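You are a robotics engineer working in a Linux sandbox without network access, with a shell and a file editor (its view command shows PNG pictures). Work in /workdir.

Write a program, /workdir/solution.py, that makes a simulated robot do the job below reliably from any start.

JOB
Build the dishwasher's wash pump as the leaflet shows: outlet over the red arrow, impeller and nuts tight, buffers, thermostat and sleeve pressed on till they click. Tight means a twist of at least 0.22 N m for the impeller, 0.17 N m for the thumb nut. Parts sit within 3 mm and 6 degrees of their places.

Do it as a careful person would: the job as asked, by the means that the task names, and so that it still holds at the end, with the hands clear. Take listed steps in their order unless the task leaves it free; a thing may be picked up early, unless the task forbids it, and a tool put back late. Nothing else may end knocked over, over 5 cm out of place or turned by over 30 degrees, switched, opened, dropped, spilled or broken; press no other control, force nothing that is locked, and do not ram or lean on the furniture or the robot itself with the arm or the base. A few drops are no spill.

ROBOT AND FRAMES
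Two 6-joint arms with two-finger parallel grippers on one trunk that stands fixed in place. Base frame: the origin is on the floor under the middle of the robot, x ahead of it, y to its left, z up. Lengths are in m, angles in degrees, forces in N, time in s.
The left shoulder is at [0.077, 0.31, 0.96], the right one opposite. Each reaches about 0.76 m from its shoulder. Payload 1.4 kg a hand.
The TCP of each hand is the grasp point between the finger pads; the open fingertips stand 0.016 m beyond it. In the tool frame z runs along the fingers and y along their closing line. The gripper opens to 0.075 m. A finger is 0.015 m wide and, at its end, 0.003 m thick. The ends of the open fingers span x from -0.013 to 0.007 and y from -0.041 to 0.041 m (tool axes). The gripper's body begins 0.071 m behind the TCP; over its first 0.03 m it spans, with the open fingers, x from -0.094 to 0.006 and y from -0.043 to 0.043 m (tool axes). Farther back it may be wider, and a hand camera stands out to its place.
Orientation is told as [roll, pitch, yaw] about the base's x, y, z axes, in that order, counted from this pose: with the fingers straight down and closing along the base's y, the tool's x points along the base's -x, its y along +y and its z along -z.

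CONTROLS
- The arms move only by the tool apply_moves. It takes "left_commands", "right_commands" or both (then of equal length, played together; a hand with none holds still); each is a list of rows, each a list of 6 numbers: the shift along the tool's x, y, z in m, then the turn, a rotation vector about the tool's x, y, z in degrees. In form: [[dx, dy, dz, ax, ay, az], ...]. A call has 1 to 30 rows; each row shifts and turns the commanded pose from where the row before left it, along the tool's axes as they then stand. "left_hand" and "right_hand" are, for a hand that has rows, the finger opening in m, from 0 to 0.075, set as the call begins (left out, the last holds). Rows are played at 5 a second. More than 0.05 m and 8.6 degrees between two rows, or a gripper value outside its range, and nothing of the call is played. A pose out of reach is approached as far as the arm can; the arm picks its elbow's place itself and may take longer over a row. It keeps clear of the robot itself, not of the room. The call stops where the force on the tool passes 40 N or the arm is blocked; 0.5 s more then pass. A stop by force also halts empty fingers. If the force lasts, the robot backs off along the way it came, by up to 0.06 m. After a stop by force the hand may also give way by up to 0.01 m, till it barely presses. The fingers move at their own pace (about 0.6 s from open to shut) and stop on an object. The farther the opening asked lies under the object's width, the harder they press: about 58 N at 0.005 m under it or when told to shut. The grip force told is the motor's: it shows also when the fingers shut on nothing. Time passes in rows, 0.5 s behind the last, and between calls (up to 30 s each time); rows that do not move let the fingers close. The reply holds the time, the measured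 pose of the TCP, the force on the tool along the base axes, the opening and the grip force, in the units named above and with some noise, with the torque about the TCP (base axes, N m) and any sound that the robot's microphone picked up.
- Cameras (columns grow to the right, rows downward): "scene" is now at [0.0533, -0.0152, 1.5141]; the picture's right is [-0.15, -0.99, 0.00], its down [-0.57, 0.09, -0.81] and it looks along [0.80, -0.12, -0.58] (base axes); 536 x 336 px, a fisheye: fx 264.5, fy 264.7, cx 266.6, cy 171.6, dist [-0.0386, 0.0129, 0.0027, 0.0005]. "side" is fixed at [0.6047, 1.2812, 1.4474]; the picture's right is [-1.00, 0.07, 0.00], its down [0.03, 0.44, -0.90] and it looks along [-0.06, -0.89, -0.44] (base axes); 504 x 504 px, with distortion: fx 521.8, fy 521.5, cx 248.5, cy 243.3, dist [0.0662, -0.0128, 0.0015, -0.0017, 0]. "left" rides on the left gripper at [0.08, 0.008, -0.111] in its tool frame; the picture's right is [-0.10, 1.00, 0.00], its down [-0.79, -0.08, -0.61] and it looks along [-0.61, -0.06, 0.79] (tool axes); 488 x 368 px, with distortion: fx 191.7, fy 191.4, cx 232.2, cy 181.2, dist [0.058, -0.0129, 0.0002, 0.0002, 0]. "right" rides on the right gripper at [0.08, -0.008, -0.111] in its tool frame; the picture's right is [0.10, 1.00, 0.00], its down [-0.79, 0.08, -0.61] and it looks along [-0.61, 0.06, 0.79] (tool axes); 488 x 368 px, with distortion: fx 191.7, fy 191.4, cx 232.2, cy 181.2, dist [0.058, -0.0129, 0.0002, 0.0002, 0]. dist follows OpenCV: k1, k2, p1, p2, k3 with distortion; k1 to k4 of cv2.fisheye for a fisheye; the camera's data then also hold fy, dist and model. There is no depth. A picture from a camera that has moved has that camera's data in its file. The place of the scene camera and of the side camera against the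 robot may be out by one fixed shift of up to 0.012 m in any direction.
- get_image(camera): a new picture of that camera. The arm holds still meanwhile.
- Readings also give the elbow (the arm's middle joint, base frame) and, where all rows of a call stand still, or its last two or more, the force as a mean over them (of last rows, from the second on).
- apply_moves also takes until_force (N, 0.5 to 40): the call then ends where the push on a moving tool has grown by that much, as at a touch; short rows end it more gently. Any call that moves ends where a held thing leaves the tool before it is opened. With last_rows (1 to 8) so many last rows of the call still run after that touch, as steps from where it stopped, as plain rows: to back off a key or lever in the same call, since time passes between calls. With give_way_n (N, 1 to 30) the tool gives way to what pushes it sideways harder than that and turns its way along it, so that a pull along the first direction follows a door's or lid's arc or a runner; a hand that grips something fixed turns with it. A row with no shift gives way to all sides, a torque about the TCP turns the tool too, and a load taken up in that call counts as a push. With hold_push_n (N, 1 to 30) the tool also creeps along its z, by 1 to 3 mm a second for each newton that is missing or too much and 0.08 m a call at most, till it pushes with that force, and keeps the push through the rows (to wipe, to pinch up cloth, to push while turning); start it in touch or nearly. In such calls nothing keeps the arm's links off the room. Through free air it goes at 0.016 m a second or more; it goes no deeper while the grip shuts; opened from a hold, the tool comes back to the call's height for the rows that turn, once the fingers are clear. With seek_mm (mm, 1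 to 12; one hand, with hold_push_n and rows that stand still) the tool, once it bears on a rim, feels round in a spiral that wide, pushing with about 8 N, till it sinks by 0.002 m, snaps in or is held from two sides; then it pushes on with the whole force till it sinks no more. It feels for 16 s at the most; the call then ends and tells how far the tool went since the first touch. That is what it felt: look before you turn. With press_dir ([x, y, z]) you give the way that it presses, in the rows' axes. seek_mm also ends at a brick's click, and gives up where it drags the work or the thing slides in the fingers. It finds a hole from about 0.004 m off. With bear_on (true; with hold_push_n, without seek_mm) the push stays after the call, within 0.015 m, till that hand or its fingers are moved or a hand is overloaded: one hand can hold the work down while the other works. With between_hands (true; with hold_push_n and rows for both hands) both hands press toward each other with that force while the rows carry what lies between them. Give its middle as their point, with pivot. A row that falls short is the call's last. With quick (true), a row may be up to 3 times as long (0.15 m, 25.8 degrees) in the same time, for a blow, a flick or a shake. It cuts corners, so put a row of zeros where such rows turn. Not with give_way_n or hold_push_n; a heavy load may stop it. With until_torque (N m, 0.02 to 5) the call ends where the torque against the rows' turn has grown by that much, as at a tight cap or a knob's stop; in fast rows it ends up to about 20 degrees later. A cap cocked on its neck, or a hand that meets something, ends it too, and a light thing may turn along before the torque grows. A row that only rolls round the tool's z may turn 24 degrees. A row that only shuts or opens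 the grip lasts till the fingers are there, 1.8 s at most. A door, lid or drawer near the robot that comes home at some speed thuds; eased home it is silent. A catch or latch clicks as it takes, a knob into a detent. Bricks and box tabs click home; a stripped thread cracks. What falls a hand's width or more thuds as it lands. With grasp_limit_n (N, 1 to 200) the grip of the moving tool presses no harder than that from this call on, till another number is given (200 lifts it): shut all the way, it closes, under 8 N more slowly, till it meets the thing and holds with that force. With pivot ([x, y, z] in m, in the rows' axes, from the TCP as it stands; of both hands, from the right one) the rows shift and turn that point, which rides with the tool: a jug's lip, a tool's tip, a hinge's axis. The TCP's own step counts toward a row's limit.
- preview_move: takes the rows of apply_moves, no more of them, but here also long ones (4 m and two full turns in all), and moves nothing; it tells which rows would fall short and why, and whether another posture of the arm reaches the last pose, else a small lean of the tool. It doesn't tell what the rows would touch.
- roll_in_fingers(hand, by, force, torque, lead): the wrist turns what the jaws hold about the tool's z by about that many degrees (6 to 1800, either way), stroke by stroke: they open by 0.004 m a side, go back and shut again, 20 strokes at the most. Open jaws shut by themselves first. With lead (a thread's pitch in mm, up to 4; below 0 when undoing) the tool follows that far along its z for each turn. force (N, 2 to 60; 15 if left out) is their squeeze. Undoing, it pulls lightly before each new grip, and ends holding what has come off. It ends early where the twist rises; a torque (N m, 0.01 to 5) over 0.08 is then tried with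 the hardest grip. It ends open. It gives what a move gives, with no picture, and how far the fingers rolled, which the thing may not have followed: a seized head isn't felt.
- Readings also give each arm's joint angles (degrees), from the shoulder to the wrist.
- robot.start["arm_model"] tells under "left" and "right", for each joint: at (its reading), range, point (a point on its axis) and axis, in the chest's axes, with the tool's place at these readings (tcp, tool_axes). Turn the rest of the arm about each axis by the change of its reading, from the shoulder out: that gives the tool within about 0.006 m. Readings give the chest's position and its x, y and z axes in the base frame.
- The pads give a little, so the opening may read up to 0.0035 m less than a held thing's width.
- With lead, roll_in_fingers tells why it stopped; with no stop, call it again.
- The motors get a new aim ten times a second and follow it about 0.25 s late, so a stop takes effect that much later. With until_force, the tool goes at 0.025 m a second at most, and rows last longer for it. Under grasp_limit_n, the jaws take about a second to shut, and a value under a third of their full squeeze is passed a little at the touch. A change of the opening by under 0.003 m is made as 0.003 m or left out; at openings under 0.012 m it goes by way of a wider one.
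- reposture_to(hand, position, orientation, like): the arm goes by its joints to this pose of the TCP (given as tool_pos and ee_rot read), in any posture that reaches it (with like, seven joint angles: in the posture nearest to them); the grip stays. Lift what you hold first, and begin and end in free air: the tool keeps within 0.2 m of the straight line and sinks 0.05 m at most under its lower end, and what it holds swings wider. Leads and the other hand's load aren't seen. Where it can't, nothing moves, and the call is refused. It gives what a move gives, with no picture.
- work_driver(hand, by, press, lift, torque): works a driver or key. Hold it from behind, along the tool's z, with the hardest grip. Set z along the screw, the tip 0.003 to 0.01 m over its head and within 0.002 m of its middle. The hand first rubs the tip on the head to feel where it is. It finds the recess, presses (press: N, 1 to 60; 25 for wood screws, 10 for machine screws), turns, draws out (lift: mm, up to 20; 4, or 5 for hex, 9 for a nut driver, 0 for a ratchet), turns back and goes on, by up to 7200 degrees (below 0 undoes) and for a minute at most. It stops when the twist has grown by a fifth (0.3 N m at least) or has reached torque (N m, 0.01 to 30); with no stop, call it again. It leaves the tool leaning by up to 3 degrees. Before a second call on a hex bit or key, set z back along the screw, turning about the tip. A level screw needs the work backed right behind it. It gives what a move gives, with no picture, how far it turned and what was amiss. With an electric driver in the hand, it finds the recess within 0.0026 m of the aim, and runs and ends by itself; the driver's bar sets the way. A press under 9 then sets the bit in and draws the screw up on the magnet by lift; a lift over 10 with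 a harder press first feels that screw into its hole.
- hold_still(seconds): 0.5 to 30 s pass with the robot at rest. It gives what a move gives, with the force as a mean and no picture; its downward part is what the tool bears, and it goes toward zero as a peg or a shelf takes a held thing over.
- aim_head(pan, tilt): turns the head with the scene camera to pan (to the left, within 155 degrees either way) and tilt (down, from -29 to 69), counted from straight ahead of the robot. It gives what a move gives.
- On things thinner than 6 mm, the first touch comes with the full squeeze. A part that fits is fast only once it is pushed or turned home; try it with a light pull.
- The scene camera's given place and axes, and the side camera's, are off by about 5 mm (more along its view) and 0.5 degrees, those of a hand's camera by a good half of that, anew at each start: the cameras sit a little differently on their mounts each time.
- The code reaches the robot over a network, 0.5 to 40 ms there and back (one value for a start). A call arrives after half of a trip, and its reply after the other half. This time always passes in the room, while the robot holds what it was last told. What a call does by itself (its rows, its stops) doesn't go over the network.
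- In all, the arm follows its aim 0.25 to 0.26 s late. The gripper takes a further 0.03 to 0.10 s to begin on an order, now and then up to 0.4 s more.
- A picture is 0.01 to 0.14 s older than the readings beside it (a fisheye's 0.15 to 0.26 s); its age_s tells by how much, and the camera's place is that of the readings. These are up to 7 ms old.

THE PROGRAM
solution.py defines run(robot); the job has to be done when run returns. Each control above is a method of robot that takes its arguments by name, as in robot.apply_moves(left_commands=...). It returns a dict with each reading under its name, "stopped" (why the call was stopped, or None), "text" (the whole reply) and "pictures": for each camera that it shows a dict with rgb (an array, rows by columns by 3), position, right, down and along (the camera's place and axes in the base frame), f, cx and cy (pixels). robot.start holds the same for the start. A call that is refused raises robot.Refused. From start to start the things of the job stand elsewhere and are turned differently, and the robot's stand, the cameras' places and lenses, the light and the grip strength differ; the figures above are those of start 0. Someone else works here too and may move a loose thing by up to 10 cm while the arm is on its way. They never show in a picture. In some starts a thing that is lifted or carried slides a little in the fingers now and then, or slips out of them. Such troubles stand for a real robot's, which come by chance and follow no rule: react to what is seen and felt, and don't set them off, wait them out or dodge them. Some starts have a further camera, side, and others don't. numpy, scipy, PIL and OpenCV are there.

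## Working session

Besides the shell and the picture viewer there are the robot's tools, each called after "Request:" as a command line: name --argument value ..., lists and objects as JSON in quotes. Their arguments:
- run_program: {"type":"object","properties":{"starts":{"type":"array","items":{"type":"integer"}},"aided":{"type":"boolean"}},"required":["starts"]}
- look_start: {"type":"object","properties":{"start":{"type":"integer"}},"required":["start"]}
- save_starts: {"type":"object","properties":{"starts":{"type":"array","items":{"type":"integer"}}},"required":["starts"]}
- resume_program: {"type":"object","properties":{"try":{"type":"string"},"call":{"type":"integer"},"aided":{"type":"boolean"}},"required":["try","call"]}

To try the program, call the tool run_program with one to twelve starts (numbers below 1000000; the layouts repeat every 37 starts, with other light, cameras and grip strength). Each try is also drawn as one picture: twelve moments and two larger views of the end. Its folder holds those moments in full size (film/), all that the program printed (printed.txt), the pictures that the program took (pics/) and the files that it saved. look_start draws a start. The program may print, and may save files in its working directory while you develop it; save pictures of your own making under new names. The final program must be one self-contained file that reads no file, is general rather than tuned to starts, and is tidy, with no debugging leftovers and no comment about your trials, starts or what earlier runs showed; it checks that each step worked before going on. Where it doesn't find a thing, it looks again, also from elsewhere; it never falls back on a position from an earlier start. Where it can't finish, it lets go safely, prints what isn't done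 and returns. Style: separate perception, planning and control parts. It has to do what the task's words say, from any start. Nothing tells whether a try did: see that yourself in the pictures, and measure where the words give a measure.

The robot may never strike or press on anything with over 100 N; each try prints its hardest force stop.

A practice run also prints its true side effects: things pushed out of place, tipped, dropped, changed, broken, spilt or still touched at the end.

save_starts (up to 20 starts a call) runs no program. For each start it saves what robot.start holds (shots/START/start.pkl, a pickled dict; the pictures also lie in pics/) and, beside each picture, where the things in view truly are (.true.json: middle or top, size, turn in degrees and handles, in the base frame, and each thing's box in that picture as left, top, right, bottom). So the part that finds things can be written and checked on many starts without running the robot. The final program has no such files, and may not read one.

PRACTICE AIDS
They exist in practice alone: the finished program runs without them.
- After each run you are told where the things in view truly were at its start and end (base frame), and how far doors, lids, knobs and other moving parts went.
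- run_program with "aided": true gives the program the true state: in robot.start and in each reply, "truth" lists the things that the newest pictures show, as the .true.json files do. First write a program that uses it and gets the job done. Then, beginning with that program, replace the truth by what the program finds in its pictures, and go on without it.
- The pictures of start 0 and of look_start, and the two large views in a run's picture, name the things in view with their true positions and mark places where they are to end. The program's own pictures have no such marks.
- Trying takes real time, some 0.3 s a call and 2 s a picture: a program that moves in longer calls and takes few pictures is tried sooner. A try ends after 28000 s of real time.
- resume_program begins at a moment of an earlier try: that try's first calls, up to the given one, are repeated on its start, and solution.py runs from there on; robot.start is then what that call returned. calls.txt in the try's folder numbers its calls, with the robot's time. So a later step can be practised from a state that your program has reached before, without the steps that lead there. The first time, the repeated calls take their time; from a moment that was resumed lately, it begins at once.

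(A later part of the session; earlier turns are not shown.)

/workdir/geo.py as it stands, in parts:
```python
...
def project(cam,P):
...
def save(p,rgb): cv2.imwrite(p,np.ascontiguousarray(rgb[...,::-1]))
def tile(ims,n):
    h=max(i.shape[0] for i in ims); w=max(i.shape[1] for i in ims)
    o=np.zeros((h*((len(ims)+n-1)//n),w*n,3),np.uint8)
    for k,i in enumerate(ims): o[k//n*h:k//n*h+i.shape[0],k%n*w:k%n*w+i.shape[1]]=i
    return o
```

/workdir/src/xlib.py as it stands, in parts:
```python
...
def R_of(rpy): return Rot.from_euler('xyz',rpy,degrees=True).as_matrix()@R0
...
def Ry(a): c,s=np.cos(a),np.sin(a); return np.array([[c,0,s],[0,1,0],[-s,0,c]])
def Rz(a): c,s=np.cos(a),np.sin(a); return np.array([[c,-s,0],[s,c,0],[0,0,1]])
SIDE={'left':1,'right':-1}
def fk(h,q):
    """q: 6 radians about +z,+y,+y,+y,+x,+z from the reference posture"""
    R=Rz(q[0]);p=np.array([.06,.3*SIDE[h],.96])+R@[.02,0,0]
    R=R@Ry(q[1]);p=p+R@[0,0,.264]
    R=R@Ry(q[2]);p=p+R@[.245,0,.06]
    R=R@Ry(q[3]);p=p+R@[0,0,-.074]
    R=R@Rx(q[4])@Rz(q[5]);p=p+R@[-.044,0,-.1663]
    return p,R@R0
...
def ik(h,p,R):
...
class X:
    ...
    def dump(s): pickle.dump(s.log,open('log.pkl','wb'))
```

```bash
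cd /workdir; cat > ba0.py <<'E'
from geo import *
exec(open('src/xlib.py').read())
from scipy.optimize import least_squares
L=pickle.load(open('runs/005_start1/log.pkl','rb'))
P=[l for l in L if 'pic' in l]
obs={15:((0,0),dict(cFR=(608,268),cup=(176,296),a1=(498,328),a2=(573,324),a3=(527,383),sF=(370,137),sL=(100,440),sR=(555,497),sh=(347,359),shb=(350,415),eF=(370,250),eL=(178,503),eR=(507,547))),
17:((660,0),dict(cNL=(879,154),cup=(1119,205),pL=(919,189),sL=(926,150),sF=(1263,380),sh=(1011,377),eL=(950,247),eF=(1190,425))),
18:((1320,0),dict(cNL=(1712,120),cup=(1880,318),sL=(1715,142),sR=(1398,432),sh=(1658,368),eL=(1705,236),eR=(1490,455),eF=(1800,555),pR=(1378,497))),
20:((0,594),dict(pL=(84,1002),pLb=(86,1030),sL=(179,770),sF=(480,742),sR=(437,1005),sh=(360,887),shb=(355,1015),eL=(193,970),eF=(463,915),cup=(293,862))),
22:((660,594),dict(sL=(850,776),sR=(1175,828),sh=(1025,872),shb=(1017,1037),eL=(828,1043),eR=(1162,1177))),
23:((1320,594),dict(sL=(1557,768),sR=(1738,842),sF=(1818,792),sh=(1692,878),shb=(1678,1052),pL=(1410,1058),pLb=(1406,1098),eL=(1530,1000)))}
D=dict(ax=.01,rs=.056,ze=.06,zsh=.1,zsb=.065,zp=.008,px=-.05,py=.08,zpin=.016,cx=.04,cy=.08,zc=.024,a1x=.04,a1y=-.06,a2x=.05,a2y=-.09,a3x=.02,a3y=-.07)
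def pts(d):
    o={}
    for n,a in(('F',0),('L',120),('R',240)):
        c=[d['ax']+d['rs']*np.cos(np.radians(a)),d['rs']*np.sin(np.radians(a))];o['s'+n]=c+[.128];o['e'+n]=c+[d['ze']]
    o.update(sh=[d['ax'],0,d['zsh']],shb=[d['ax'],0,d['zsb']],cFR=[.08,-.11,d['zp']],cNL=[-.08,.11,d['zp']],pL=[d['px'],d['py'],d['zpin']],pLb=[d['px'],d['py'],d['zp']],pR=[d['px'],-d['py'],d['zpin']],cup=[d['cx'],d['cy'],d['zc']])
    for a in('a1','a2','a3'): o[a]=[d[a+'x'],d[a+'y'],d['zp']]
    return {k:np.array(v)+[.42,-.08,.74] for k,v in o.items()}
def moved(c,v):
    R=Rot.from_rotvec(v[3:]).as_matrix();c=dict(c)
    for k in('right','down','along'): c[k]=R@c[k]
    c['position']=c['position']+v[:3];return c
def res(x):
    p=pts(dict(zip(D,x)));r=[]
    for k,(i,(o,ob)) in enumerate(obs.items()):
        v=x[len(D)+6*k:][:6];c=moved(P[i]['pic'],v)
        for n,uv in ob.items():
            u=(np.array(uv)-o+.5)/3-.5+[130,170];r+=list(project(c,p[n])-(np.array([487,367])-u))
        r+=list(v/[.03,.03,.03,.2,.2,.2])
    return np.array(r)
s=least_squares(res,np.r_[list(D.values()),np.zeros(36)],loss='soft_l1')
print({k:round(float(v)*1000,1) for k,v in zip(D,s.x)},np.std(s.fun))
for k,i in enumerate(obs): v=s.x[len(D)+6*k:][:6];print(i,v[:3]*1000,np.degrees(v[3:]))
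def jac(h,q):
    p,R=fk(h,q);J=np.zeros((6,6))
    for i in range(6):
        p2,R2=fk(h,q+np.eye(6)[i]*1e-6);J[:3,i]=(p2-p)/1e-6;J[3:,i]=Rot.from_matrix(R2@R.T).as_rotvec()/1e-6
    return J
for h in SIDE:
    E=[];T=[]
    for l in L:
        if 'pic' in l or l['h']!=h: continue
        p,R=l['poses'][-1];r=l['r'];qc=ik(h,p,R)[0];qm=ik(h,np.array(r[h+'_tool_pos']),R_of(r[h+'_ee_rot']))[0]
        E.append(qm-qc);T.append(jac(h,qm).T@np.r_[r[h+'_ft_force'],r[h+'_torque']])
    E=np.array(E);T=np.array(T)
    for i in range(6):
        a=np.polyfit(E[:,i],T[:,i],1);print(h,i,a,np.std(T[:,i]-np.polyval(a,E[:,i])),np.std(T[:,i]))
E
python3 ba0.py
```

```text
{'ax': -0.9, 'rs': 56.6, 'ze': 51.3, 'zsh': 101.5, 'zsb': 51.4, 'zp': 8.3, 'px': -53.6, 'py': 86.0, 'zpin': 21.5, 'cx': 38.0, 'cy': 80.4, 'zc': 32.8, 'a1x': 47.6, 'a1y': -57.2, 'a2x': 53.0, 'a2y': -90.2, 'a3x': 27.3, 'a3y': -67.9} 0.4353530108331993
15 [-4.9742 -3.0648  1.6424] [ 1.5758 -2.3903  0.139 ]
17 [-4.3     3.0359  2.5588] [ 1.514  -1.5969 -0.4155]
18 [-4.5653  4.7494  7.1029] [ 1.2435 -1.4004 -0.4904]
20 [-1.7507 -0.9366  4.4917] [ 1.3048 -1.5439  0.2292]
22 [-1.9509 -0.0284  9.0543] [ 1.3355 -0.476   0.407 ]
23 [-3.3816 -0.5962  5.6238] [ 1.1345 -1.9051 -0.0073]
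left 0 [37.953   0.0643] 0.23891545866413763 0.28942642185049694
left 1 [-18.393   0.138] 0.4731219974653162 0.5278032412999104
left 2 [83.5042  0.0371] 0.6857026974259541 1.1894241835986814
left 3 [-48.0335   0.2165] 0.7014248332040978 0.856057216631398
left 4 [-1.082   0.0073] 0.12607499872763606 0.12619113159410403
left 5 [ 7.3816 -0.0141] 0.0645156505632893 0.08224161095637073
right 0 [15.3341 -0.0009] 0.28273845086067717 0.2948590892927992
right 1 [-20.0481  -0.0039] 0.6127028290947225 0.6813248151538659
right 2 [82.6316  0.2492] 1.0268746285964268 1.4371895885162957
right 3 [-38.7086   0.0006] 1.0284016107683154 1.0925810369517188
right 4 [-3.3261 -0.0097] 0.10999887619615499 0.11195074869069901
right 5 [6.5812 0.0268] 0.1052542717694709 0.11549240321116887
```

```bash
cd /workdir; cat > dimfit.py <<'E'
"""offline: fit dimensions of the parts and true camera poses to the pictures"""
from geo import *
exec(open('src/xlib.py').read())
import scipy.sparse as sp, scipy.sparse.linalg as spl, sys
D=dict(rs=56.,ze=51.,zsh=101.,zsb=51.,zp=8.,px=-54.,py=86.,zpin=21.,rpin=4.,cx=38.,cy=80.,zc=32.,rc=18.,rci=15.,a1x=47.,a1y=-57.,a2x=53.,a2y=-90.,a3x=27.,a3y=-68.,
 rm=46.,rmi=38.,zm=60.,re=9.5,rst=2.5,rsh=4.,zmb=48.,
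 sl_h=3.,sl_r=7.5,sl_i=4.5, se_r=10.,se_i=4.5, sp_i=4.5, im_e=14.,im_h=7.,im_i=4., ga_i=40.5, tu_i=32.5, gu_r=31.,gu_i=27.,gu_h=3.,
 pl_r=46.5,pl_h=5.,pl_o=39.5,pl_i=37.,pl_b=14.,pl_bi=11.,pl_bh=12.,pl_hole=5.,pl_eh=3.3,pl_ez=5.,
 ho_r=46.5,ho_h=50.,ho_s=14.,ho_si=11.5,ho_eh=3.3,ho_ez=50.,ho_ez0=43.,ho_tx=-33.,ho_tr=7.,ho_ti=4.5,ho_th=62.,ho_rb=45.,
 ca_h=52.,ca_i=11.,nu_i=3.,nu_h=6.,sv_r=18.5,sv_i=15.,sv_h=4.,cl_i=19.5,bu_r=10.,bu_h=16.,
 tx0=-165.,tx1=150.,ty0=165.,ty1=425.,ty2=-160.,ty3=-420.,tz=10.,hd_r=7.,hd_i=4.,hd_h=10.)
POS=dict(slinger=(.295,.3,.744),plate=(.4885,.265,.744),seat=(.295,.25,.744),spring=(.295,.198,.744),gasket=(.508,.138,.752),tube=(.373,.28,.744),guide=(.388,.175,.744),housing=(.4885,-.32,.744),clamp=(.438,-.455,.744),cap=(.368,-.282,.744),imp=(.308,.13,.744),nut1=(.295,-.3,.744),nut2=(.239,-.391,.74),nut3=(.289,-.466,.744),sleeve=(.52,-.46,.744))
for k,v in POS.items(): D[k+'_x']=v[0]*1000;D[k+'_y']=v[1]*1000
SIG={k:(.4 if k[-2:] in('_x','_y') and k[:-2] not in('housing','plate','sleeve') else 3.) for k in D}
def model(d):
    g=type('o',(),d);T=[];S=[]
    def add(o,*tubes):
        for x,y,ri,ro,z0,z1,fl in tubes: T.append((o[0]+x,o[1]+y,ri,ro,o[2]+z0,o[2]+z1,fl))
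    def poly(o,pts,z):
        for a,b in zip(pts,pts[1:]+pts[:1]): S.append((np.add(o,[*a,z]),np.add(o,[*b,z])))
    o=(420,-80,740);E=[(g.rs*np.cos(a),g.rs*np.sin(a)) for a in np.radians([0,120,240])]
    add(o,(0,0,g.rmi,g.rm,g.zmb,g.zm,'OIs'),(0,0,0,g.rm-2,8,g.zsb,''),(0,0,0,g.rsh,g.zsb,g.zsh,'Os'),(g.cx,g.cy,g.rci,g.rc,g.zp,g.zc,'OIBs'))
    for s in(1,-1): add(o,(g.px,s*g.py,0,g.rpin,g.zp,g.zpin,'OBs'))
    for x,y in E: add(o,(x,y,0,g.re,g.ze-4,g.ze,'O'),(x,y,0,g.rst,g.ze,128,'OBs'))
    poly(o,[(-80,-110),(80,-110),(80,110),(-80,110)],g.zp);poly(o,[(g.a1x,g.a1y),(g.a2x,g.a2y),(g.a3x,g.a3y)],g.zp)
    poly(o,[(g.tx0,g.ty0),(g.tx1,g.ty0),(g.tx1,g.ty1),(g.tx0,g.ty1)],g.tz);poly(o,[(g.tx0,g.ty2),(g.tx1,g.ty2),(g.tx1,g.ty3),(g.tx0,g.ty3)],g.tz)
    at=lambda k:(d[k+'_x'],d[k+'_y'],POS[k][2]*1000)
    add(at('slinger'),(0,0,g.sl_i,12,0,g.sl_h,'OB'),(0,0,g.sl_i,g.sl_r,g.sl_h,9,'OI'))
    add(at('seat'),(0,0,g.se_i,10.5,0,7,'Bs'),(0,0,g.se_i,g.se_r,7,12,'OI'))
    add(at('spring'),(0,0,g.sp_i,11.5,0,14,'OI'))
    add(at('imp'),(0,0,g.im_e,26,0,17,'OIB'))
    add(at('gasket'),(0,0,g.ga_i,45.5,1.5,2.5,'OI'))
    add(at('tube'),(0,0,g.tu_i,36,0,28,'OIBs'))
    add(at('guide'),(0,0,g.gu_i,36,0,g.gu_h,'B'),(0,0,g.gu_i,g.gu_r,0,20,'OI'))
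    add(at('plate'),(0,0,g.pl_hole,g.pl_r,0,g.pl_h,'OBI'),(0,0,g.pl_i,g.pl_o,g.pl_h,14,'OI'),(0,0,g.pl_bi,g.pl_b,g.pl_h,g.pl_bh,'OI'),*[(x,y,g.pl_eh,9.5,0,g.pl_ez,'OIB') for x,y in E])
    add(at('housing'),(0,0,0,g.ho_rb,0,g.ho_h-4,'Bs'),(0,0,0,g.ho_r,g.ho_h-4,g.ho_h,'O'),(0,0,g.ho_si,g.ho_s,g.ho_h,74,'OIBs'),(g.ho_tx,0,g.ho_ti,g.ho_tr,g.ho_h,g.ho_th,'OIBs'),*[(x,y,g.ho_eh,9.5,g.ho_ez0,g.ho_ez,'OIB') for x,y in E])
    add(at('cap'),(0,0,0,14,0,g.ca_h,'OBs'),(0,0,0,g.ca_i,0,g.ca_h+.2,'O'))
    for k in('nut1','nut2','nut3'): add(at(k),(0,0,g.nu_i,12.5,g.nu_h,14,'OIB'))
    add(at('sleeve'),(0,0,g.sv_i,23,0,g.sv_h,'B'),(0,0,g.sv_i,g.sv_r,0,40,'OIs'))
    add(at('clamp'),(0,0,g.cl_i,22,0,12,'OIB'))
    return T,S
def sample(T,S,C,plan=None):
    """points (mm) and tangents; plan fixes the counts"""
    P=[];G=[];N=[];it=iter(plan or [])
    def cnt(L,c):
        n=next(it) if plan else int(np.clip(L*190/np.linalg.norm(c-C)/2.5,3,150));N.append(n);return n
    for x,y,ri,ro,z0,z1,fl in T:
        for f,r,z in(('O',ro,z1),('I',ri,z1),('B',ro,z0)):
            if f in fl:
                n=cnt(2*np.pi*r*1.5,np.array([x,y,z]));a=np.arange(n)*2*np.pi/n;c,s=np.cos(a),np.sin(a)
                P.append(np.c_[x+r*c,y+r*s,np.full(n,z)]);G.append(np.c_[-s,c,0*a])
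        if 's' in fl:
            v=C[:2]-[x,y];dd=np.hypot(*v);b=np.arctan2(v[1],v[0]);w=np.arccos(min(ro/dd,1))
            for a in(b-w,b+w):
                n=cnt((z1-z0)*dd/np.linalg.norm(C-[x,y,z1]),np.array([x,y,z1]));z=z0+(z1-z0)*(np.arange(n)+.5)/n
                P.append(np.c_[np.full(n,x+ro*np.cos(a)),np.full(n,y+ro*np.sin(a)),z]);G.append(np.tile([0,0,1.],(n,1)))
    for a,b in S:
        n=cnt(np.linalg.norm(b-a),(a+b)/2);t=.05+.9*(np.arange(n)+.5)/n;P.append(a+t[:,None]*(b-a));G.append(np.tile((b-a)/np.linalg.norm(b-a),(n,1)))
    return np.concatenate(P),np.concatenate(G),N
def hidden(P,C,T,e=.3):
    A=np.array([t[:6] for t in T]);d=C-P;dz=np.where(abs(d[:,2:])<1e-6,1e-6,d[:,2:])
    ta=(A[:,4]+e-P[:,2:])/dz;tb=(A[:,5]-e-P[:,2:])/dz;t0=np.maximum(np.minimum(ta,tb),0);t1=np.minimum(np.maximum(ta,tb),1)
    ox=P[:,:1]-A[:,0];oy=P[:,1:2]-A[:,1];a=d[:,:1]**2+d[:,1:2]**2;b=ox*d[:,:1]+oy*d[:,1:2];c=ox*ox+oy*oy
    r2=lambda t:a*t*t+2*b*t+c
    lo=r2(np.clip(-b/a,t0,t1));hi=np.maximum(r2(t0),r2(t1))
    return ((t1>t0)&(lo<(A[:,3]-e)**2)&(hi>np.where(A[:,2]>0,(A[:,2]+e)**2,-1))).any(1)
def moved(c,v):
    R=Rot.from_rotvec(v[3:]).as_matrix();c=dict(c)
    for k in('right','down','along'): c[k]=R@c[k]
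    c['position']=c['position']+v[:3];return c
def visible(c,T,S):
    C=c['position']*1000;P,G,N=sample(T,S,C);uv=project(c,P/1000);t=project(c,(P+G*.1)/1000)-uv;t/=np.linalg.norm(t,axis=1)[:,None]+1e-12
    z=(P-C)@c['along'];dist=np.linalg.norm(P-C,axis=1)
    ok=(z>.5*dist)&(uv[:,0]>5)&(uv[:,0]<482)&(uv[:,1]>5)&(uv[:,1]<362)&~((uv[:,1]>150)&(abs(uv[:,0]-232)<50+(uv[:,1]-150)*1.3))&(dist<420)
    ok[ok]=~hidden(P[ok],C,T)
    return P,ok,uv[ok],t[ok],N
def profile(im,uv,t,k):
    n=np.c_[-t[:,1],t[:,0]];s=np.arange(-k-.5,k+.51,.5);v=0
    for a in(-1,0,1):
        q=(uv[:,None]+s[None,:,None]*n[:,None]+a*t[:,None]).astype(np.float32);v=v+cv2.remap(im,q[...,0],q[...,1],cv2.INTER_CUBIC,borderMode=cv2.BORDER_REPLICATE)/3
    return s[1:-1],np.linalg.norm(v[:,2:]-v[:,:-2],axis=2),n
def peaks(s,g,sig,g0=10):
    m=(g[:,1:-1]>=g[:,:-2])&(g[:,1:-1]>g[:,2:]);gg=g[:,1:-1];sc=m*gg/(gg+2*g0)*np.exp(-s[1:-1]**2/2/sig**2);j=sc.argmax(1)+1;i=np.arange(len(g))
    a,b,c=g[i,j-1],g[i,j],g[i,j+1];d=s[j]+.5*np.clip(.5*(a-c)/(a-2*b+c-1e-9),-1,1)
    return d,(sc.max(1)>0)*b*b/(b*b+g0*g0)/(1+(d/(.6*sig))**2)**2
def coarse(c,im,T,S):
    gx=cv2.Sobel(im,cv2.CV_32F,1,0)/8;gy=cv2.Sobel(im,cv2.CV_32F,0,1)/8;best=(-1,)
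    for roll in(-2,0,2):
      for dz in (-.008,0,.008):
        v=np.r_[c['along']*dz,c['along']*np.radians(roll)];c2=moved(c,v);P,ok,uv,t,N=visible(c2,T,S);k=np.arange(-20,21);sc=np.zeros((41,41))
        for (u,w),tt in zip(np.round(uv).astype(int)[::2],t[::2]):
            ix=np.ix_(np.clip(w+k,0,367),np.clip(u+k,0,487));g=np.linalg.norm(gx[ix]*tt[1]-gy[ix]*tt[0],axis=2);sc+=g/(g+15)
        sc/=len(uv);j=np.unravel_index(sc.argmax(),sc.shape)
        if sc.max()>best[0]:
            f=190*1.3;best=(sc.max(),v+np.r_[0,0,0,c['right']*k[j[0]]/f-c['down']*k[j[1]]/f*1.15])
    return best[1]
def fit(pics,V,D,its,free=True):
    ims=[p['rgb'].astype(np.float32) for p in pics];keys=list(D);D0=dict(D);nd=len(keys) if free else 0
    for sig in its:
        T,S=model(D);M=[model({**D,k:D[k]+.01}) for k in keys[:nd]];H=np.zeros((nd+6*len(pics),)*2);b=np.zeros(len(H));err=[]
        for i,p in enumerate(pics):
            c=moved(p,V[i]);P,ok,uv,t,N=visible(c,T,S);s,g,n=profile(ims[i],uv,t,int(2*sig+1));d,w=peaks(s,g,sig)
            J=[((project(c,sample(*m,c['position']*1000,N)[0][ok]/1000)-uv)*n).sum(1)/.01 for m in M]
            J+=[((project(moved(p,V[i]+np.eye(6)[k]*1e-6),P[ok]/1000)-uv)*n).sum(1)/1e-6 for k in range(6)]
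            J=np.array(J).T;ix=np.r_[np.arange(nd),nd+6*i+np.arange(6)];H[np.ix_(ix,ix)]+=J.T@(J*w[:,None]);b[ix]+=J.T@(w*d);err.append(w.mean())
        pr=np.r_[[1/SIG[k]**2 for k in keys[:nd]],np.tile(1/np.array([.01]*3+[.05]*3)**2,len(pics))]
        dx=np.linalg.solve(H+np.diag(pr),b-pr*np.r_[[D[k]-D0[k] for k in keys[:nd]],V.ravel()])
        for k,x in zip(keys[:nd],dx): D[k]+=x
        V+=dx[nd:].reshape(-1,6)
    return np.array(err)
def draw(p,v,D,box,f=4):
    c=moved(p,v);P,ok,uv,t,N=visible(c,*model(D));x0,y0,x1,y1=box
    im=cv2.resize((255*(p['rgb'][::-1,::-1][y0:y1,x0:x1]/255.)**.7).astype(np.uint8),None,fx=f,fy=f,interpolation=cv2.INTER_CUBIC)
    for u in ((np.array([487,367])-uv-[x0,y0]+.5)*f-.5): cv2.circle(im,(int(u[0]*16),int(u[1]*16)),16,(255,0,255),-1,cv2.LINE_AA,4)
    return im
if __name__=='__main__':
    L=pickle.load(open('runs/005_start1/log.pkl','rb'));P=[l for l in L if 'pic' in l][15:56];pics=[l['pic'] for l in P]
    T,S=model(D);V=np.array([coarse(p,p['rgb'].astype(np.float32),T,S) for p in pics])
    e=fit(pics,V,D,[4,4,3,3,2,2],False);print(e.round(2))
    pickle.dump((V,D),open('fit0.pkl','wb'))
    save('v/a.png',tile([draw(pics[i-15],V[i-15],D,(60,150,440,368),2) for i in(15,20,25,31,35,36,42,44,49,55)],2))
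E
time python3 dimfit.py
```

```text
[0.54 0.57 0.55 0.56 0.56 0.58 0.51 0.57 0.64 0.27 0.39 0.34 0.41 0.45 0.44 0.24 0.33 0.39 0.34 0.62 0.6  0.4  0.48 0.45 0.37 0.41 0.56 0.4  0.42 0.68 0.59 0.54 0.59 0.56 0.49 0.49 0.49 0.49 0.4
 0.57 0.56]
real	0m21.335s
user	0m20.984s
sys	0m0.536s
```

View /workdir/v/a.png

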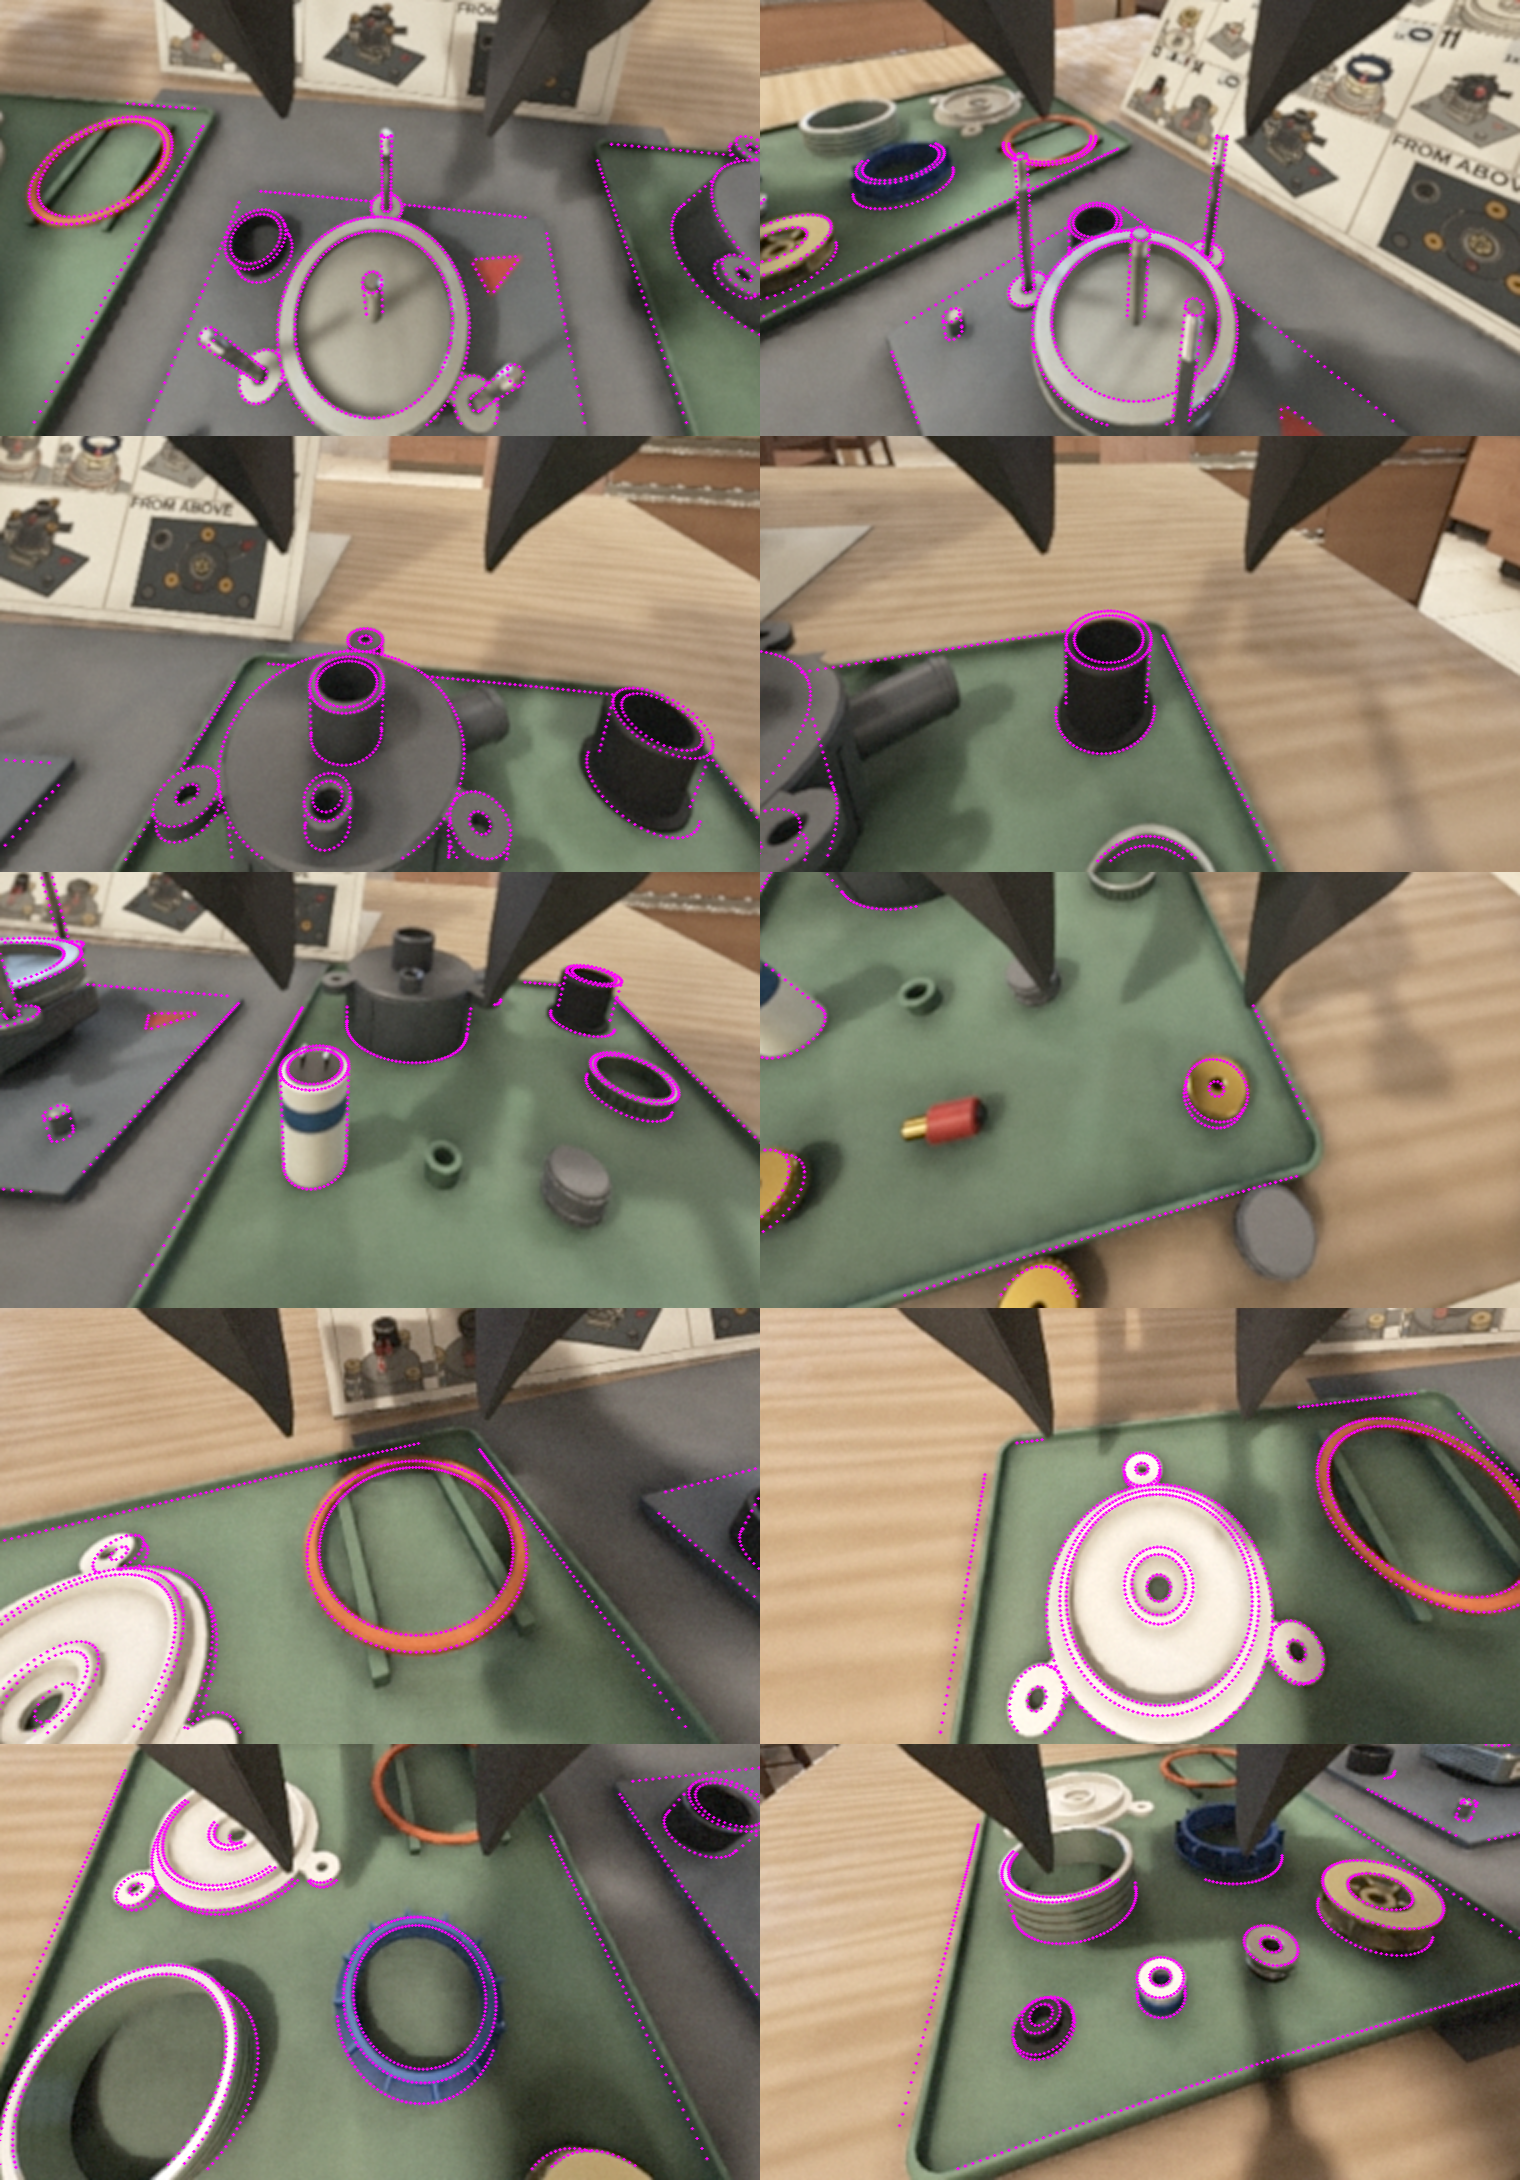

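```bash
cd /workdir; cat > df2.py <<'E'
from dimfit import *
import dimfit
L=pickle.load(open('runs/005_start1/log.pkl','rb'));P=[l for l in L if 'pic' in l][15:56];pics=[l['pic'] for l in P]
D.update(ty0=160,ty1=420,tx0=-163,tx1=155,rst=3,ho_th=64)
T,S=model(D);V=np.array([coarse(p,p['rgb'].astype(np.float32),T,S) for p in pics])
e=fit(pics,V,D,[5,5,4,4,3],False)
e=fit(pics,V,D,[3,3,2.5,2,2,1.5,1.5,1.2,1.2]);print(e.round(2))
print({k:round(float(v),1) for k,v in D.items()})
pickle.dump((V,D),open('fit0.pkl','wb'))
for l,v,ee in zip(P,V,e):
    h=l['h'];c=moved(l['pic'],v);pm=np.array(l['r'][h+'_tool_pos']);R=R_of(l['r'][h+'_ee_rot']);dR=Rot.from_rotvec(v[3:]).as_matrix()
    tip=c['position']+dR@(pm-l['pic']['position'])
    print(h[0],l['tag'][:5],round(ee,2),((tip-pm)*1000).round(1),np.degrees(v[3:]).round(1),np.degrees(ik(h,tip,dR@R)[0]-ik(h,pm,R)[0]).round(1),np.degrees(ik(h,pm,R)[0]).round())
E
time python3 df2.py
```

```text
[0.53 0.57 0.58 0.52 0.61 0.59 0.52 0.53 0.6  0.3  0.42 0.47 0.52 0.54 0.45 0.22 0.24 0.42 0.59 0.68 0.61 0.49 0.46 0.57 0.59 0.57 0.6  0.59 0.53 0.66 0.6  0.55 0.64 0.59 0.55 0.6  0.55 0.61 0.62
 0.69 0.62]
{'rs': 56.1, 'ze': 51.6, 'zsh': 102.9, 'zsb': 51.0, 'zp': 8.4, 'px': -52.2, 'py': 85.3, 'zpin': 20.7, 'rpin': 3.5, 'cx': 40.1, 'cy': 81.3, 'zc': 29.0, 'rc': 16.7, 'rci': 16.5, 'a1x': 46.5, 'a1y': -56.7, 'a2x': 53.3, 'a2y': -91.8, 'a3x': 26.5, 'a3y': -68.3, 'rm': 45.1, 'rmi': 38.1, 'zm': 61.9, 're': 9.5, 'rst': 2.4, 'rsh': 3.7, 'zmb': 48.0, 'sl_h': 1.1, 'sl_r': 7.7, 'sl_i': 4.5, 'se_r': 9.9, 'se_i': 4.5, 'sp_i': 4.5, 'im_e': 14.8, 'im_h': 7.0, 'im_i': 4.0, 'ga_i': 40.4, 'tu_i': 31.8, 'gu_r': 31.1, 'gu_i': 27.8, 'gu_h': 3.0, 'pl_r': 46.1, 'pl_h': 4.5, 'pl_o': 39.6, 'pl_i': 37.0, 'pl_b': 14.8, 'pl_bi': 11.1, 'pl_bh': 10.4, 'pl_hole': 5.0, 'pl_eh':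 3.1, 'pl_ez': 4.5, 'ho_r': 45.7, 'ho_h': 47.3, 'ho_s': 14.4, 'ho_si': 11.8, 'ho_eh': 3.2, 'ho_ez': 47.8, 'ho_ez0': 40.8, 'ho_tx': -33.7, 'ho_tr': 7.1, 'ho_ti': 4.7, 'ho_th': 62.1, 'ho_rb': 45.3, 'ca_h': 52.1, 'ca_i': 11.6, 'nu_i': 2.7, 'nu_h': 5.6, 'sv_r': 16.9, 'sv_i': 15.9, 'sv_h': 4.0, 'cl_i': 19.2, 'bu_r': 10.0, 'bu_h': 16.0, 'tx0': -164.4, 'tx1': 151.1, 'ty0': 161.7, 'ty1': 418.6, 'ty2': -162.5, 'ty3': -419.8, 'tz': 10.7, 'hd_r': 7.0, 'hd_i': 4.0, 'hd_h': 10.0, 'slinger_x': 295.0, 'slinger_y': 300.6, 'plate_x': 487.9, 'plate_y': 265.3, 'seat_x': 294.9, 'seat_y': 250.4, 'spring_x': 295.0, 'spring_y': 198.2, 'gasket_x': 508.3, 'gasket_y': 138.2, 'tube_x': 372.7, 'tube_y': 280.3, 'guide_x': 388.0, 'guide_y': 175.2, 'housing_x': 487.9, 'housing_y': -320.7, 'clamp_x': 437.7, 'clamp_y': -455.5, 'cap_x': 367.9, 'cap_y': -282.6, 'imp_x': 308.0, 'imp_y': 130.0, 'nut1_x': 294.8, 'nut1_y': -300.0, 'nut2_x': 239.0, 'nut2_y': -390.9, 'nut3_x': 289.2, 'nut3_y': -466.3, 'sleeve_x': 518.0, 'sleeve_y': -457.6}
r motor 0.53 [2.1 1.3 4.2] [ 0.8 -1.5 -0.3] [ 0.  -1.7  2.  -2.  -0.  -0.3] [ 27.  51. -43. -12.  -3. -26.]
r motor 0.57 [1.7 3.2 4.2] [ 0.9 -1.7 -0.4] [ 0.3 -2.   2.6 -2.5 -0.3 -0.7] [ 32.  54. -50. -10.   0.   7.]
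r motor 0.58 [1.  6.4 3.1] [ 1.5 -1.2 -0.4] [ 0.4 -1.   1.  -1.9  0.3 -0.8] [ 41.  53. -44.  -9.   0.  48.]
r motor 0.52 [-0.4  7.8  5. ] [ 1.4 -1.3 -0.5] [ 0.8 -0.7 -0.1 -1.1  0.1 -1.2] [ 44.  35. -14. -21.   0.  86.]
r motor 0.61 [0.9 4.1 7.4] [ 0.7 -1.7 -0. ] [ 0.5 -1.4  0.6 -1.3 -0.3 -0.5] [ 26.  24.   4. -45.  23.  50.]
r motor 0.59 [0.6 1.8 8.2] [ 1.  -1.6 -0.2] [ 0.2 -1.6  0.8 -1.  -0.2 -0.3] [ 30.  17.  14. -60.   5.   9.]
r motor 0.52 [-0.2  2.3  8. ] [ 1.3 -1.3 -0.2] [ 0.2 -1.5  0.6 -0.7  0.  -0.5] [ 36.  17.  11. -54. -17. -32.]
r motor 0.53 [-3.   1.5 10.8] [ 1.2 -1.3 -0.6] [ 0.8 -2.4  0.6  0.3 -1.  -1. ] [  38.   -2.   53. -104.  -15.  -11.]
r motor 0.6 [-2.1  1.1 10.6] [ 0.8 -1.9 -0.3] [ 0.5 -2.6  1.1 -0.7 -0.6 -0.5] [  21.   -2.   52. -102.   23.   17.]
r housi 0.3 [-4.7 -1.6  9.3] [-0.  -2.7 -1.2] [-0.  -2.6  2.8 -2.9 -0.8 -0.8] [  -5.    9.   51. -115.    4.    2.]
r housi 0.42 [ 0.5 -4.1  7.9] [ 0.2 -1.8 -0.3] [-0.7 -1.7  1.1 -1.2  0.6  0.2] [ -4.  23.  14. -68.   2.   3.]
r housi 0.47 [ 3.1 -3.7  4.5] [ 0.3 -2.1 -0.3] [-0.6 -2.4  3.5 -3.1  0.5  0.2] [ -3.  60. -50. -17.   1.   3.]
r housi 0.52 [2.2 0.2 1.9] [ 0.4 -1.9 -0.3] [-0.1 -1.9  2.9 -2.9  0.2 -0.3] [  6.  56. -37. -17.   0.  54.]
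r housi 0.54 [-0.6 -4.   1.6] [-0.  -1.8  0. ] [-0.6 -2.8  4.7 -3.7  0.4  0.6] [-12.  59. -44. -14.   0. -47.]
r housi 0.45 [-0.3 -2.6  6.4] [ 0.5 -1.7 -0.6] [-0.5 -1.7  1.3 -1.2  0.3 -0.4] [  4.  22.  20. -72. -26. -37.]
r sleev 0.22 [  5.2 -10.2   6. ] [ 1.  -1.2 -0.7] [-1.6  0.3 -1.8  0.7  1.5 -0.7] [ -20.   18.   46. -120.    0.   -0.]
r sleev 0.24 [ 6.2 -8.7  1.5] [-1.  -1.3 -1.9] [-0.4  0.6 -0.7 -1.4 -1.1 -1. ] [-20.  31.   9. -70.   0.   0.]
r sleev 0.42 [-1.2 -4.8  3.1] [-1.8 -2.5 -1.2] [-0.3 -4.2  7.1 -5.9 -1.  -0.7] [-20.  58. -40. -28.   0.   0.]
r cap 0.59 [ 1.4 -3.7  2.7] [-0.3 -2.   0.2] [-0.6 -1.6  1.4 -1.9  0.2  0.7] [-13.  28.  15. -43.   0. -36.]
r cap 0.68 [ 3.6 -2.7  2.4] [ 0.1 -2.  -0.3] [-0.5 -1.3  1.2 -1.9  0.2  0.2] [ -2.  33.   8. -41.   0.   1.]
r cap 0.61 [ 1.1 -1.7  7.4] [ 0.1 -2.  -0.1] [-0.5 -2.2  0.9 -0.7  0.4  0.2] [ -2.   0.  50. -79.   1.   2.]
r nut 0.49 [ 1.7 -5.2  2.9] [-1.1 -2.   0.1] [-0.6 -1.6  1.2 -1.9 -0.1  0.7] [-27.  27.  23. -50.   0.   8.]
r nut 0.46 [ 1.3 -5.9  6.9] [-1.1 -1.6 -0.1] [-1.  -1.7  0.2 -0.4  0.4  0.8] [-32.  -3.  60. -86.   5.  10.]
l motor 0.57 [ 1.  12.9 -3.3] [ 1.8  0.3 -1. ] [ 0.9 -0.2  0.6  1.7  0.2 -2.3] [-43.  42. -26. -41. -17. -32.]
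l motor 0.59 [-0.6 10.1 -9.7] [ 2.5  0.2 -1.4] [ 0.8  0.4  0.2  2.  -0.6 -2.9] [ -41.   19.   29. -100.  -16.  -11.]
l motor 0.57 [  2.1   9.8 -13. ] [ 3.2 -0.2 -0.9] [ 1.2  1.   0.3  1.  -1.  -3. ] [ -44.   17.   52. -138.   -5.   -2.]
l gaske 0.6 [-3.9  3.   1.3] [ 1.2  1.9 -1.4] [-0.   2.2 -4.6  4.5  0.3 -1.4] [-18.  63. -47. -26.   3.  18.]
l gaske 0.59 [-3.5  5.7 -1.9] [ 1.4  2.  -1.2] [ 0.4  0.9 -1.7  3.  -0.  -1.7] [-20.  42.  -6. -60.   4.  10.]
l gaske 0.53 [-3.1  6.8 -7.8] [ 1.8  1.8 -1.2] [ 0.7  0.7 -0.6  2.2 -0.7 -2.1] [ -20.   26.   35. -110.    0.    0.]
l plate 0.66 [-4.1 -0.1  4.1] [ 0.3  1.6 -1.5] [-0.2  0.9 -2.6  3.3  0.1 -1.4] [ -4.  59. -38. -27.   0.   4.]
l plate 0.6 [-4.4  2.2  0.7] [ 1.   1.7 -1.2] [-0.   0.3 -1.1  2.7  0.3 -1.4] [ -4.  35.   7. -66.  -2.  -5.]
l plate 0.55 [-4.3  1.8 -5.3] [ 1.   1.6 -1.1] [ 0.2  0.4 -0.5  2.1 -0.2 -1.7] [   1.   21.   43. -111.  -15.  -13.]
l tube 0.64 [-2.2  1.8  6.1] [-0.2  1.2 -1.1] [ 0.2  0.1 -1.4  2.5 -0.2 -1.3] [ -3.  36.   3. -40.  -0.   2.]
l tube 0.59 [-4.6  2.4  1. ] [ 0.6  1.6 -1.2] [ 0.2  0.  -0.8  2.4 -0.1 -1.5] [ -3.  12.  39. -75.  -2.  -6.]
l guide 0.55 [-1.1  4.3  4.7] [ 0.3  1.3 -1.3] [ 0.4  0.4 -1.7  2.5 -0.  -1.7] [-16.  42.  -5. -37.   0.  16.]
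l guide 0.6 [-3.7  5.7 -0.3] [ 1.2  1.7 -1.4] [ 0.5  0.3 -0.8  2.3 -0.3 -2. ] [-21.  18.  31. -73.   5.  11.]
l guide 0.55 [-3.1  4.7 -6.1] [ 2.1  1.4 -1.4] [ 0.4  0.7 -0.4  1.6 -0.4 -2.3] [ -21.    4.   66. -118.    2.    2.]
l imp 0.61 [0.  5.  4.4] [ 0.8  1.4 -1.4] [ 0.5  0.5 -1.7  2.8  0.2 -1.9] [-25.  30.  15. -46.   1.  25.]
l imp 0.62 [-3.2  6.7 -0.5] [ 1.8  1.5 -1.4] [ 0.5  0.3 -0.7  2.3 -0.  -2. ] [-34.   8.  45. -75.  10.  23.]
l small 0.69 [-1.3  0.9  5.4] [ 0.2  1.3 -1.5] [-0.1  0.2 -1.5  2.6 -0.  -1.5] [ -9.  22.  28. -51.   0.   9.]
l small 0.62 [-4.2  3.2  0.5] [ 0.7  1.4 -1.4] [ 0.4 -0.  -0.5  2.1 -0.3 -1.8] [-12.  -4.  58. -78.   1.   3.]
real	2m35.415s
user	3m12.744s
sys	0m0.683s
```

```bash
cd /workdir; cat > df3.py <<'E'
from dimfit import *
from scipy.optimize import least_squares
L=pickle.load(open('runs/005_start1/log.pkl','rb'));P=[]
for i,l in enumerate(L):
    if 'pic' in l: l['cmd']=L[i-1].get('poses',[None])[-1];P.append(l)
P=P[15:56];V,D=pickle.load(open('fit0.pkl','rb'));T,S=model(D)
data={'left':[],'right':[]}
for l,v in zip(P,V):
    p=l['pic'];h=l['h'];c=moved(p,v);Pp,ok,uv,t,N=visible(c,T,S);s,g,n=profile(p['rgb'].astype(np.float32),uv,t,3);d,w=peaks(s,g,1.2)
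    if w.mean()<.5: continue
    J=np.array([((project(moved(p,v+np.eye(6)[k]*1e-6),Pp[ok]/1000)-uv)*n).sum(1)/1e-6 for k in range(6)]).T
    C=np.linalg.inv(J.T@(J*w[:,None]))*4+np.diag([.0003]*3+[.001]*3)**2
    pm=np.array(l['r'][h+'_tool_pos']);R=R_of(l['r'][h+'_ee_rot']);q=ik(h,pm,R)[0];e=ik(h,*l['cmd'])[0]-q
    data[h].append((q,e,p,v,np.linalg.cholesky(np.linalg.inv(C)).T,pm,R))
def grav(h,q):
    def U(q):
        R=Rz(q[0])@Ry(q[1]);p=R@[0,0,.264];u=p[2]*.5*1.0
        R=R@Ry(q[2]);p2=p+R@[.245,0,.06];u+=(p[2]+p2[2])/2*.9+p2[2]*.4
        pt,Rt=fk(h,q);u+=(pt+Rt@[-.03,0,-.13])[2]*1.1
        return u*9.81
    return np.array([-(U(q+np.eye(6)[i]*1e-5)-U(q))/1e-5 for i in range(6)])
for name,use in(('offsets',(0,0,0)),('+grav',(1,0,0)),('+back',(0,1,0)),('+grav+back',(1,1,0)),('+base',(1,0,1)),('all',(1,1,1))):
  for h in data:
    G=[grav(h,d[0]) for d in data[h]]
    def pred(x,k):
        q,e,p,v,W,pm,R=data[h][k]
        p2,R2=fk(h,q+x[:6]+use[0]*x[12:18]*G[k]+use[1]*x[18:24]*np.tanh(e/.005));dR=Rot.from_rotvec(use[2]*x[27:30]).as_matrix();o=np.array([.06,.3*SIDE[h],.96])
        p2=dR@(p2-o)+o+use[2]*x[24:27];R2=dR@R2
        cp=p2+R2@(R.T@(p['position']-pm)+x[6:9]);dR=R2@Rot.from_rotvec(x[9:12]).as_matrix()@R.T
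        return np.r_[cp-p['position'],Rot.from_matrix(dR).as_rotvec()]-v
    sg=np.r_[[.04]*6,[.003]*3,[.005]*3,[.01]*6,[.01]*6,[.003]*3,[.01]*3]
    s=least_squares(lambda x:np.r_[np.concatenate([data[h][k][4]@pred(x,k) for k in range(len(G))]),x/sg],np.zeros(30))
    E=np.array([pred(s.x,k) for k in range(len(G))]);x=s.x
    print(name,h,len(G),'cost',round(s.cost),'rms',(E[:,:3].std(0)*1000).round(1),np.degrees(E[:,3:].std(0)).round(2))
    print('   off',np.degrees(x[:6]).round(1),'cam',(x[6:9]*1000).round(1),np.degrees(x[9:12]).round(1),'g',np.degrees(x[12:18]).round(2),'b',np.degrees(x[18:24]).round(2),'base',(x[24:27]*1000).round(1),np.degrees(x[27:]).round(1))
print(np.array(G).round(1)[:4])
E
time python3 df3.py
```

```text
offsets left 18 cost 1022 rms [0.9 2.8 2.1] [0.22 0.33 0.25]
   off [ 0.8  1.7 -1.7  2.3  0.5 -2.1] cam [ 1.3 -2.8 -5.5] [ 0.9 -0.3  0.1] g [0. 0. 0. 0. 0. 0.] b [0. 0. 0. 0. 0. 0.] base [0. 0. 0.] [0. 0. 0.]
offsets right 14 cost 628 rms [1.1 2.  2.4] [0.2  0.17 0.24]
   off [ 0.2 -1.2  1.1 -1.4  0.2 -0.4] cam [-1.8 -1.8 -0.1] [ 0.1 -0.3  0. ] g [0. 0. 0. 0. 0. 0.] b [0. 0. 0. 0. 0. 0.] base [0. 0. 0.] [0. 0. 0.]
+grav left 18 cost 669 rms [1.1 2.7 1.3] [0.23 0.37 0.24]
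   off [ 0.6  2.7 -3.2  2.1 -0.  -2. ] cam [ 2.1 -1.4 -5.1] [ 0.3 -0.4  0.1] g [-0.   -0.13  0.32  0.66  1.42 -0.04] b [0. 0. 0. 0. 0. 0.] base [0. 0. 0.] [0. 0. 0.]
+grav right 14 cost 352 rms [1.4 2.3 0.7] [0.21 0.22 0.24]
   off [ 0.2 -3.6  2.7 -1.5  0.1 -0.4] cam [-1.8 -1.7  1.5] [0.1 0.1 0. ] g [ 0.    0.21 -0.26  0.82  2.03 -0.03] b [0. 0. 0. 0. 0. 0.] base [0. 0. 0.] [0. 0. 0.]
+back left 18 cost 625 rms [1.2 2.6 1.3] [0.22 0.27 0.21]
   off [ 0.7  1.4 -2.1  2.9  0.5 -2.1] cam [ 2.1 -2.8 -2.5] [ 0.8 -0.4  0.1] g [ 0. -0.  0. -0.  0.  0.] b [-0.27  0.13  0.42  0.04 -0.09 -0.06] base [0. 0. 0.] [0. 0. 0.]
+back right 14 cost 611 rms [1.1 1.9 2.4] [0.23 0.17 0.22]
   off [ 0.2 -1.2  1.  -1.4  0.2 -0.4] cam [-1.7 -1.8 -0.1] [ 0.2 -0.2  0. ] g [-0.  0. -0.  0.  0. -0.] b [ 0.05  0.    0.08  0.07  0.04 -0.11] base [0. 0. 0.] [0. 0. 0.]
+grav+back left 18 cost 538 rms [1.3 2.5 1.2] [0.23 0.35 0.2 ]
   off [ 0.7  2.8 -3.3  2.3 -0.1 -2.1] cam [ 2. -2. -5.] [ 0.3 -0.5  0.1] g [ 0.   -0.14  0.32  0.51  1.41 -0.01] b [-0.28  0.05  0.09  0.05 -0.07 -0.06] base [0. 0. 0.] [0. 0. 0.]
+grav+back right 14 cost 327 rms [1.3 2.2 0.7] [0.22 0.22 0.25]
   off [ 0.2 -3.9  2.9 -1.5  0.2 -0.4] cam [-1.6 -1.7  2.2] [0.2 0.1 0. ] g [-0.    0.22 -0.31  0.98  1.82 -0.04] b [ 0.1  -0.07 -0.07 -0.1   0.08 -0.11] base [0. 0. 0.] [0. 0. 0.]
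+base left 18 cost 142 rms [0.6 1.  0.5] [0.17 0.19 0.17]
   off [ 0.2  0.1 -0.2  2.  -0.6 -1.6] cam [ 3.7 -1.4 -3.7] [-0.2 -0.   0. ] g [-0.    0.06  0.02  0.84  0.51 -0.04] b [ 0.  0.  0. -0. -0. -0.] base [ 8.3  0.6 -2.7] [ 0.1 -1.   0. ]
+base right 14 cost 61 rms [0.6 0.6 0.4] [0.13 0.15 0.2 ]
   off [-0.2 -0.7 -0.6 -1.5 -0.1 -0. ] cam [-2.  -1.5 -1.3] [-0.   0.1  0. ] g [-0.    0.07  0.07  0.55 -0.12 -0.02] b [ 0. -0.  0.  0. -0.  0.] base [-7.7  1.  -0.4] [ 0.2 -0.1 -0. ]
all left 18 cost 76 rms [0.5 0.8 0.4] [0.17 0.13 0.12]
   off [ 0.2 -0.2  0.2  2.3 -0.7 -1.6] cam [ 3.4 -1.8 -3.5] [-0.1 -0.   0.1] g [-0.    0.11 -0.13  0.57  0.27 -0.01] b [-0.16 -0.06  0.06 -0.03 -0.12 -0.08] base [ 7.5  0.9 -3.6] [ 0.2 -1.1  0. ]
all right 14 cost 25 rms [0.5 0.5 0.4] [0.1  0.14 0.07]
   off [-0.1  0.  -1.1 -1.5 -0.1  0. ] cam [-2.3 -1.4 -3.4] [-0.   0.1  0. ] g [0.   0.03 0.09 0.28 0.08 0.01] b [-0.18 -0.01  0.01 -0.01 -0.09 -0.09] base [-8.8  0.5 -1.1] [ 0.3 -0.1 -0. ]
[[-0.  10.6  4.8 -0.  -0.  -0. ]
 [-0.  10.8  4.7 -0.   0.  -0. ]
 [-0.  10.7  4.7 -0.1  0.1  0. ]
 [-0.   9.1  4.8 -0.   0.1  0. ]]
real	0m3.580s
user	0m3.586s
sys	0m0.080s
```

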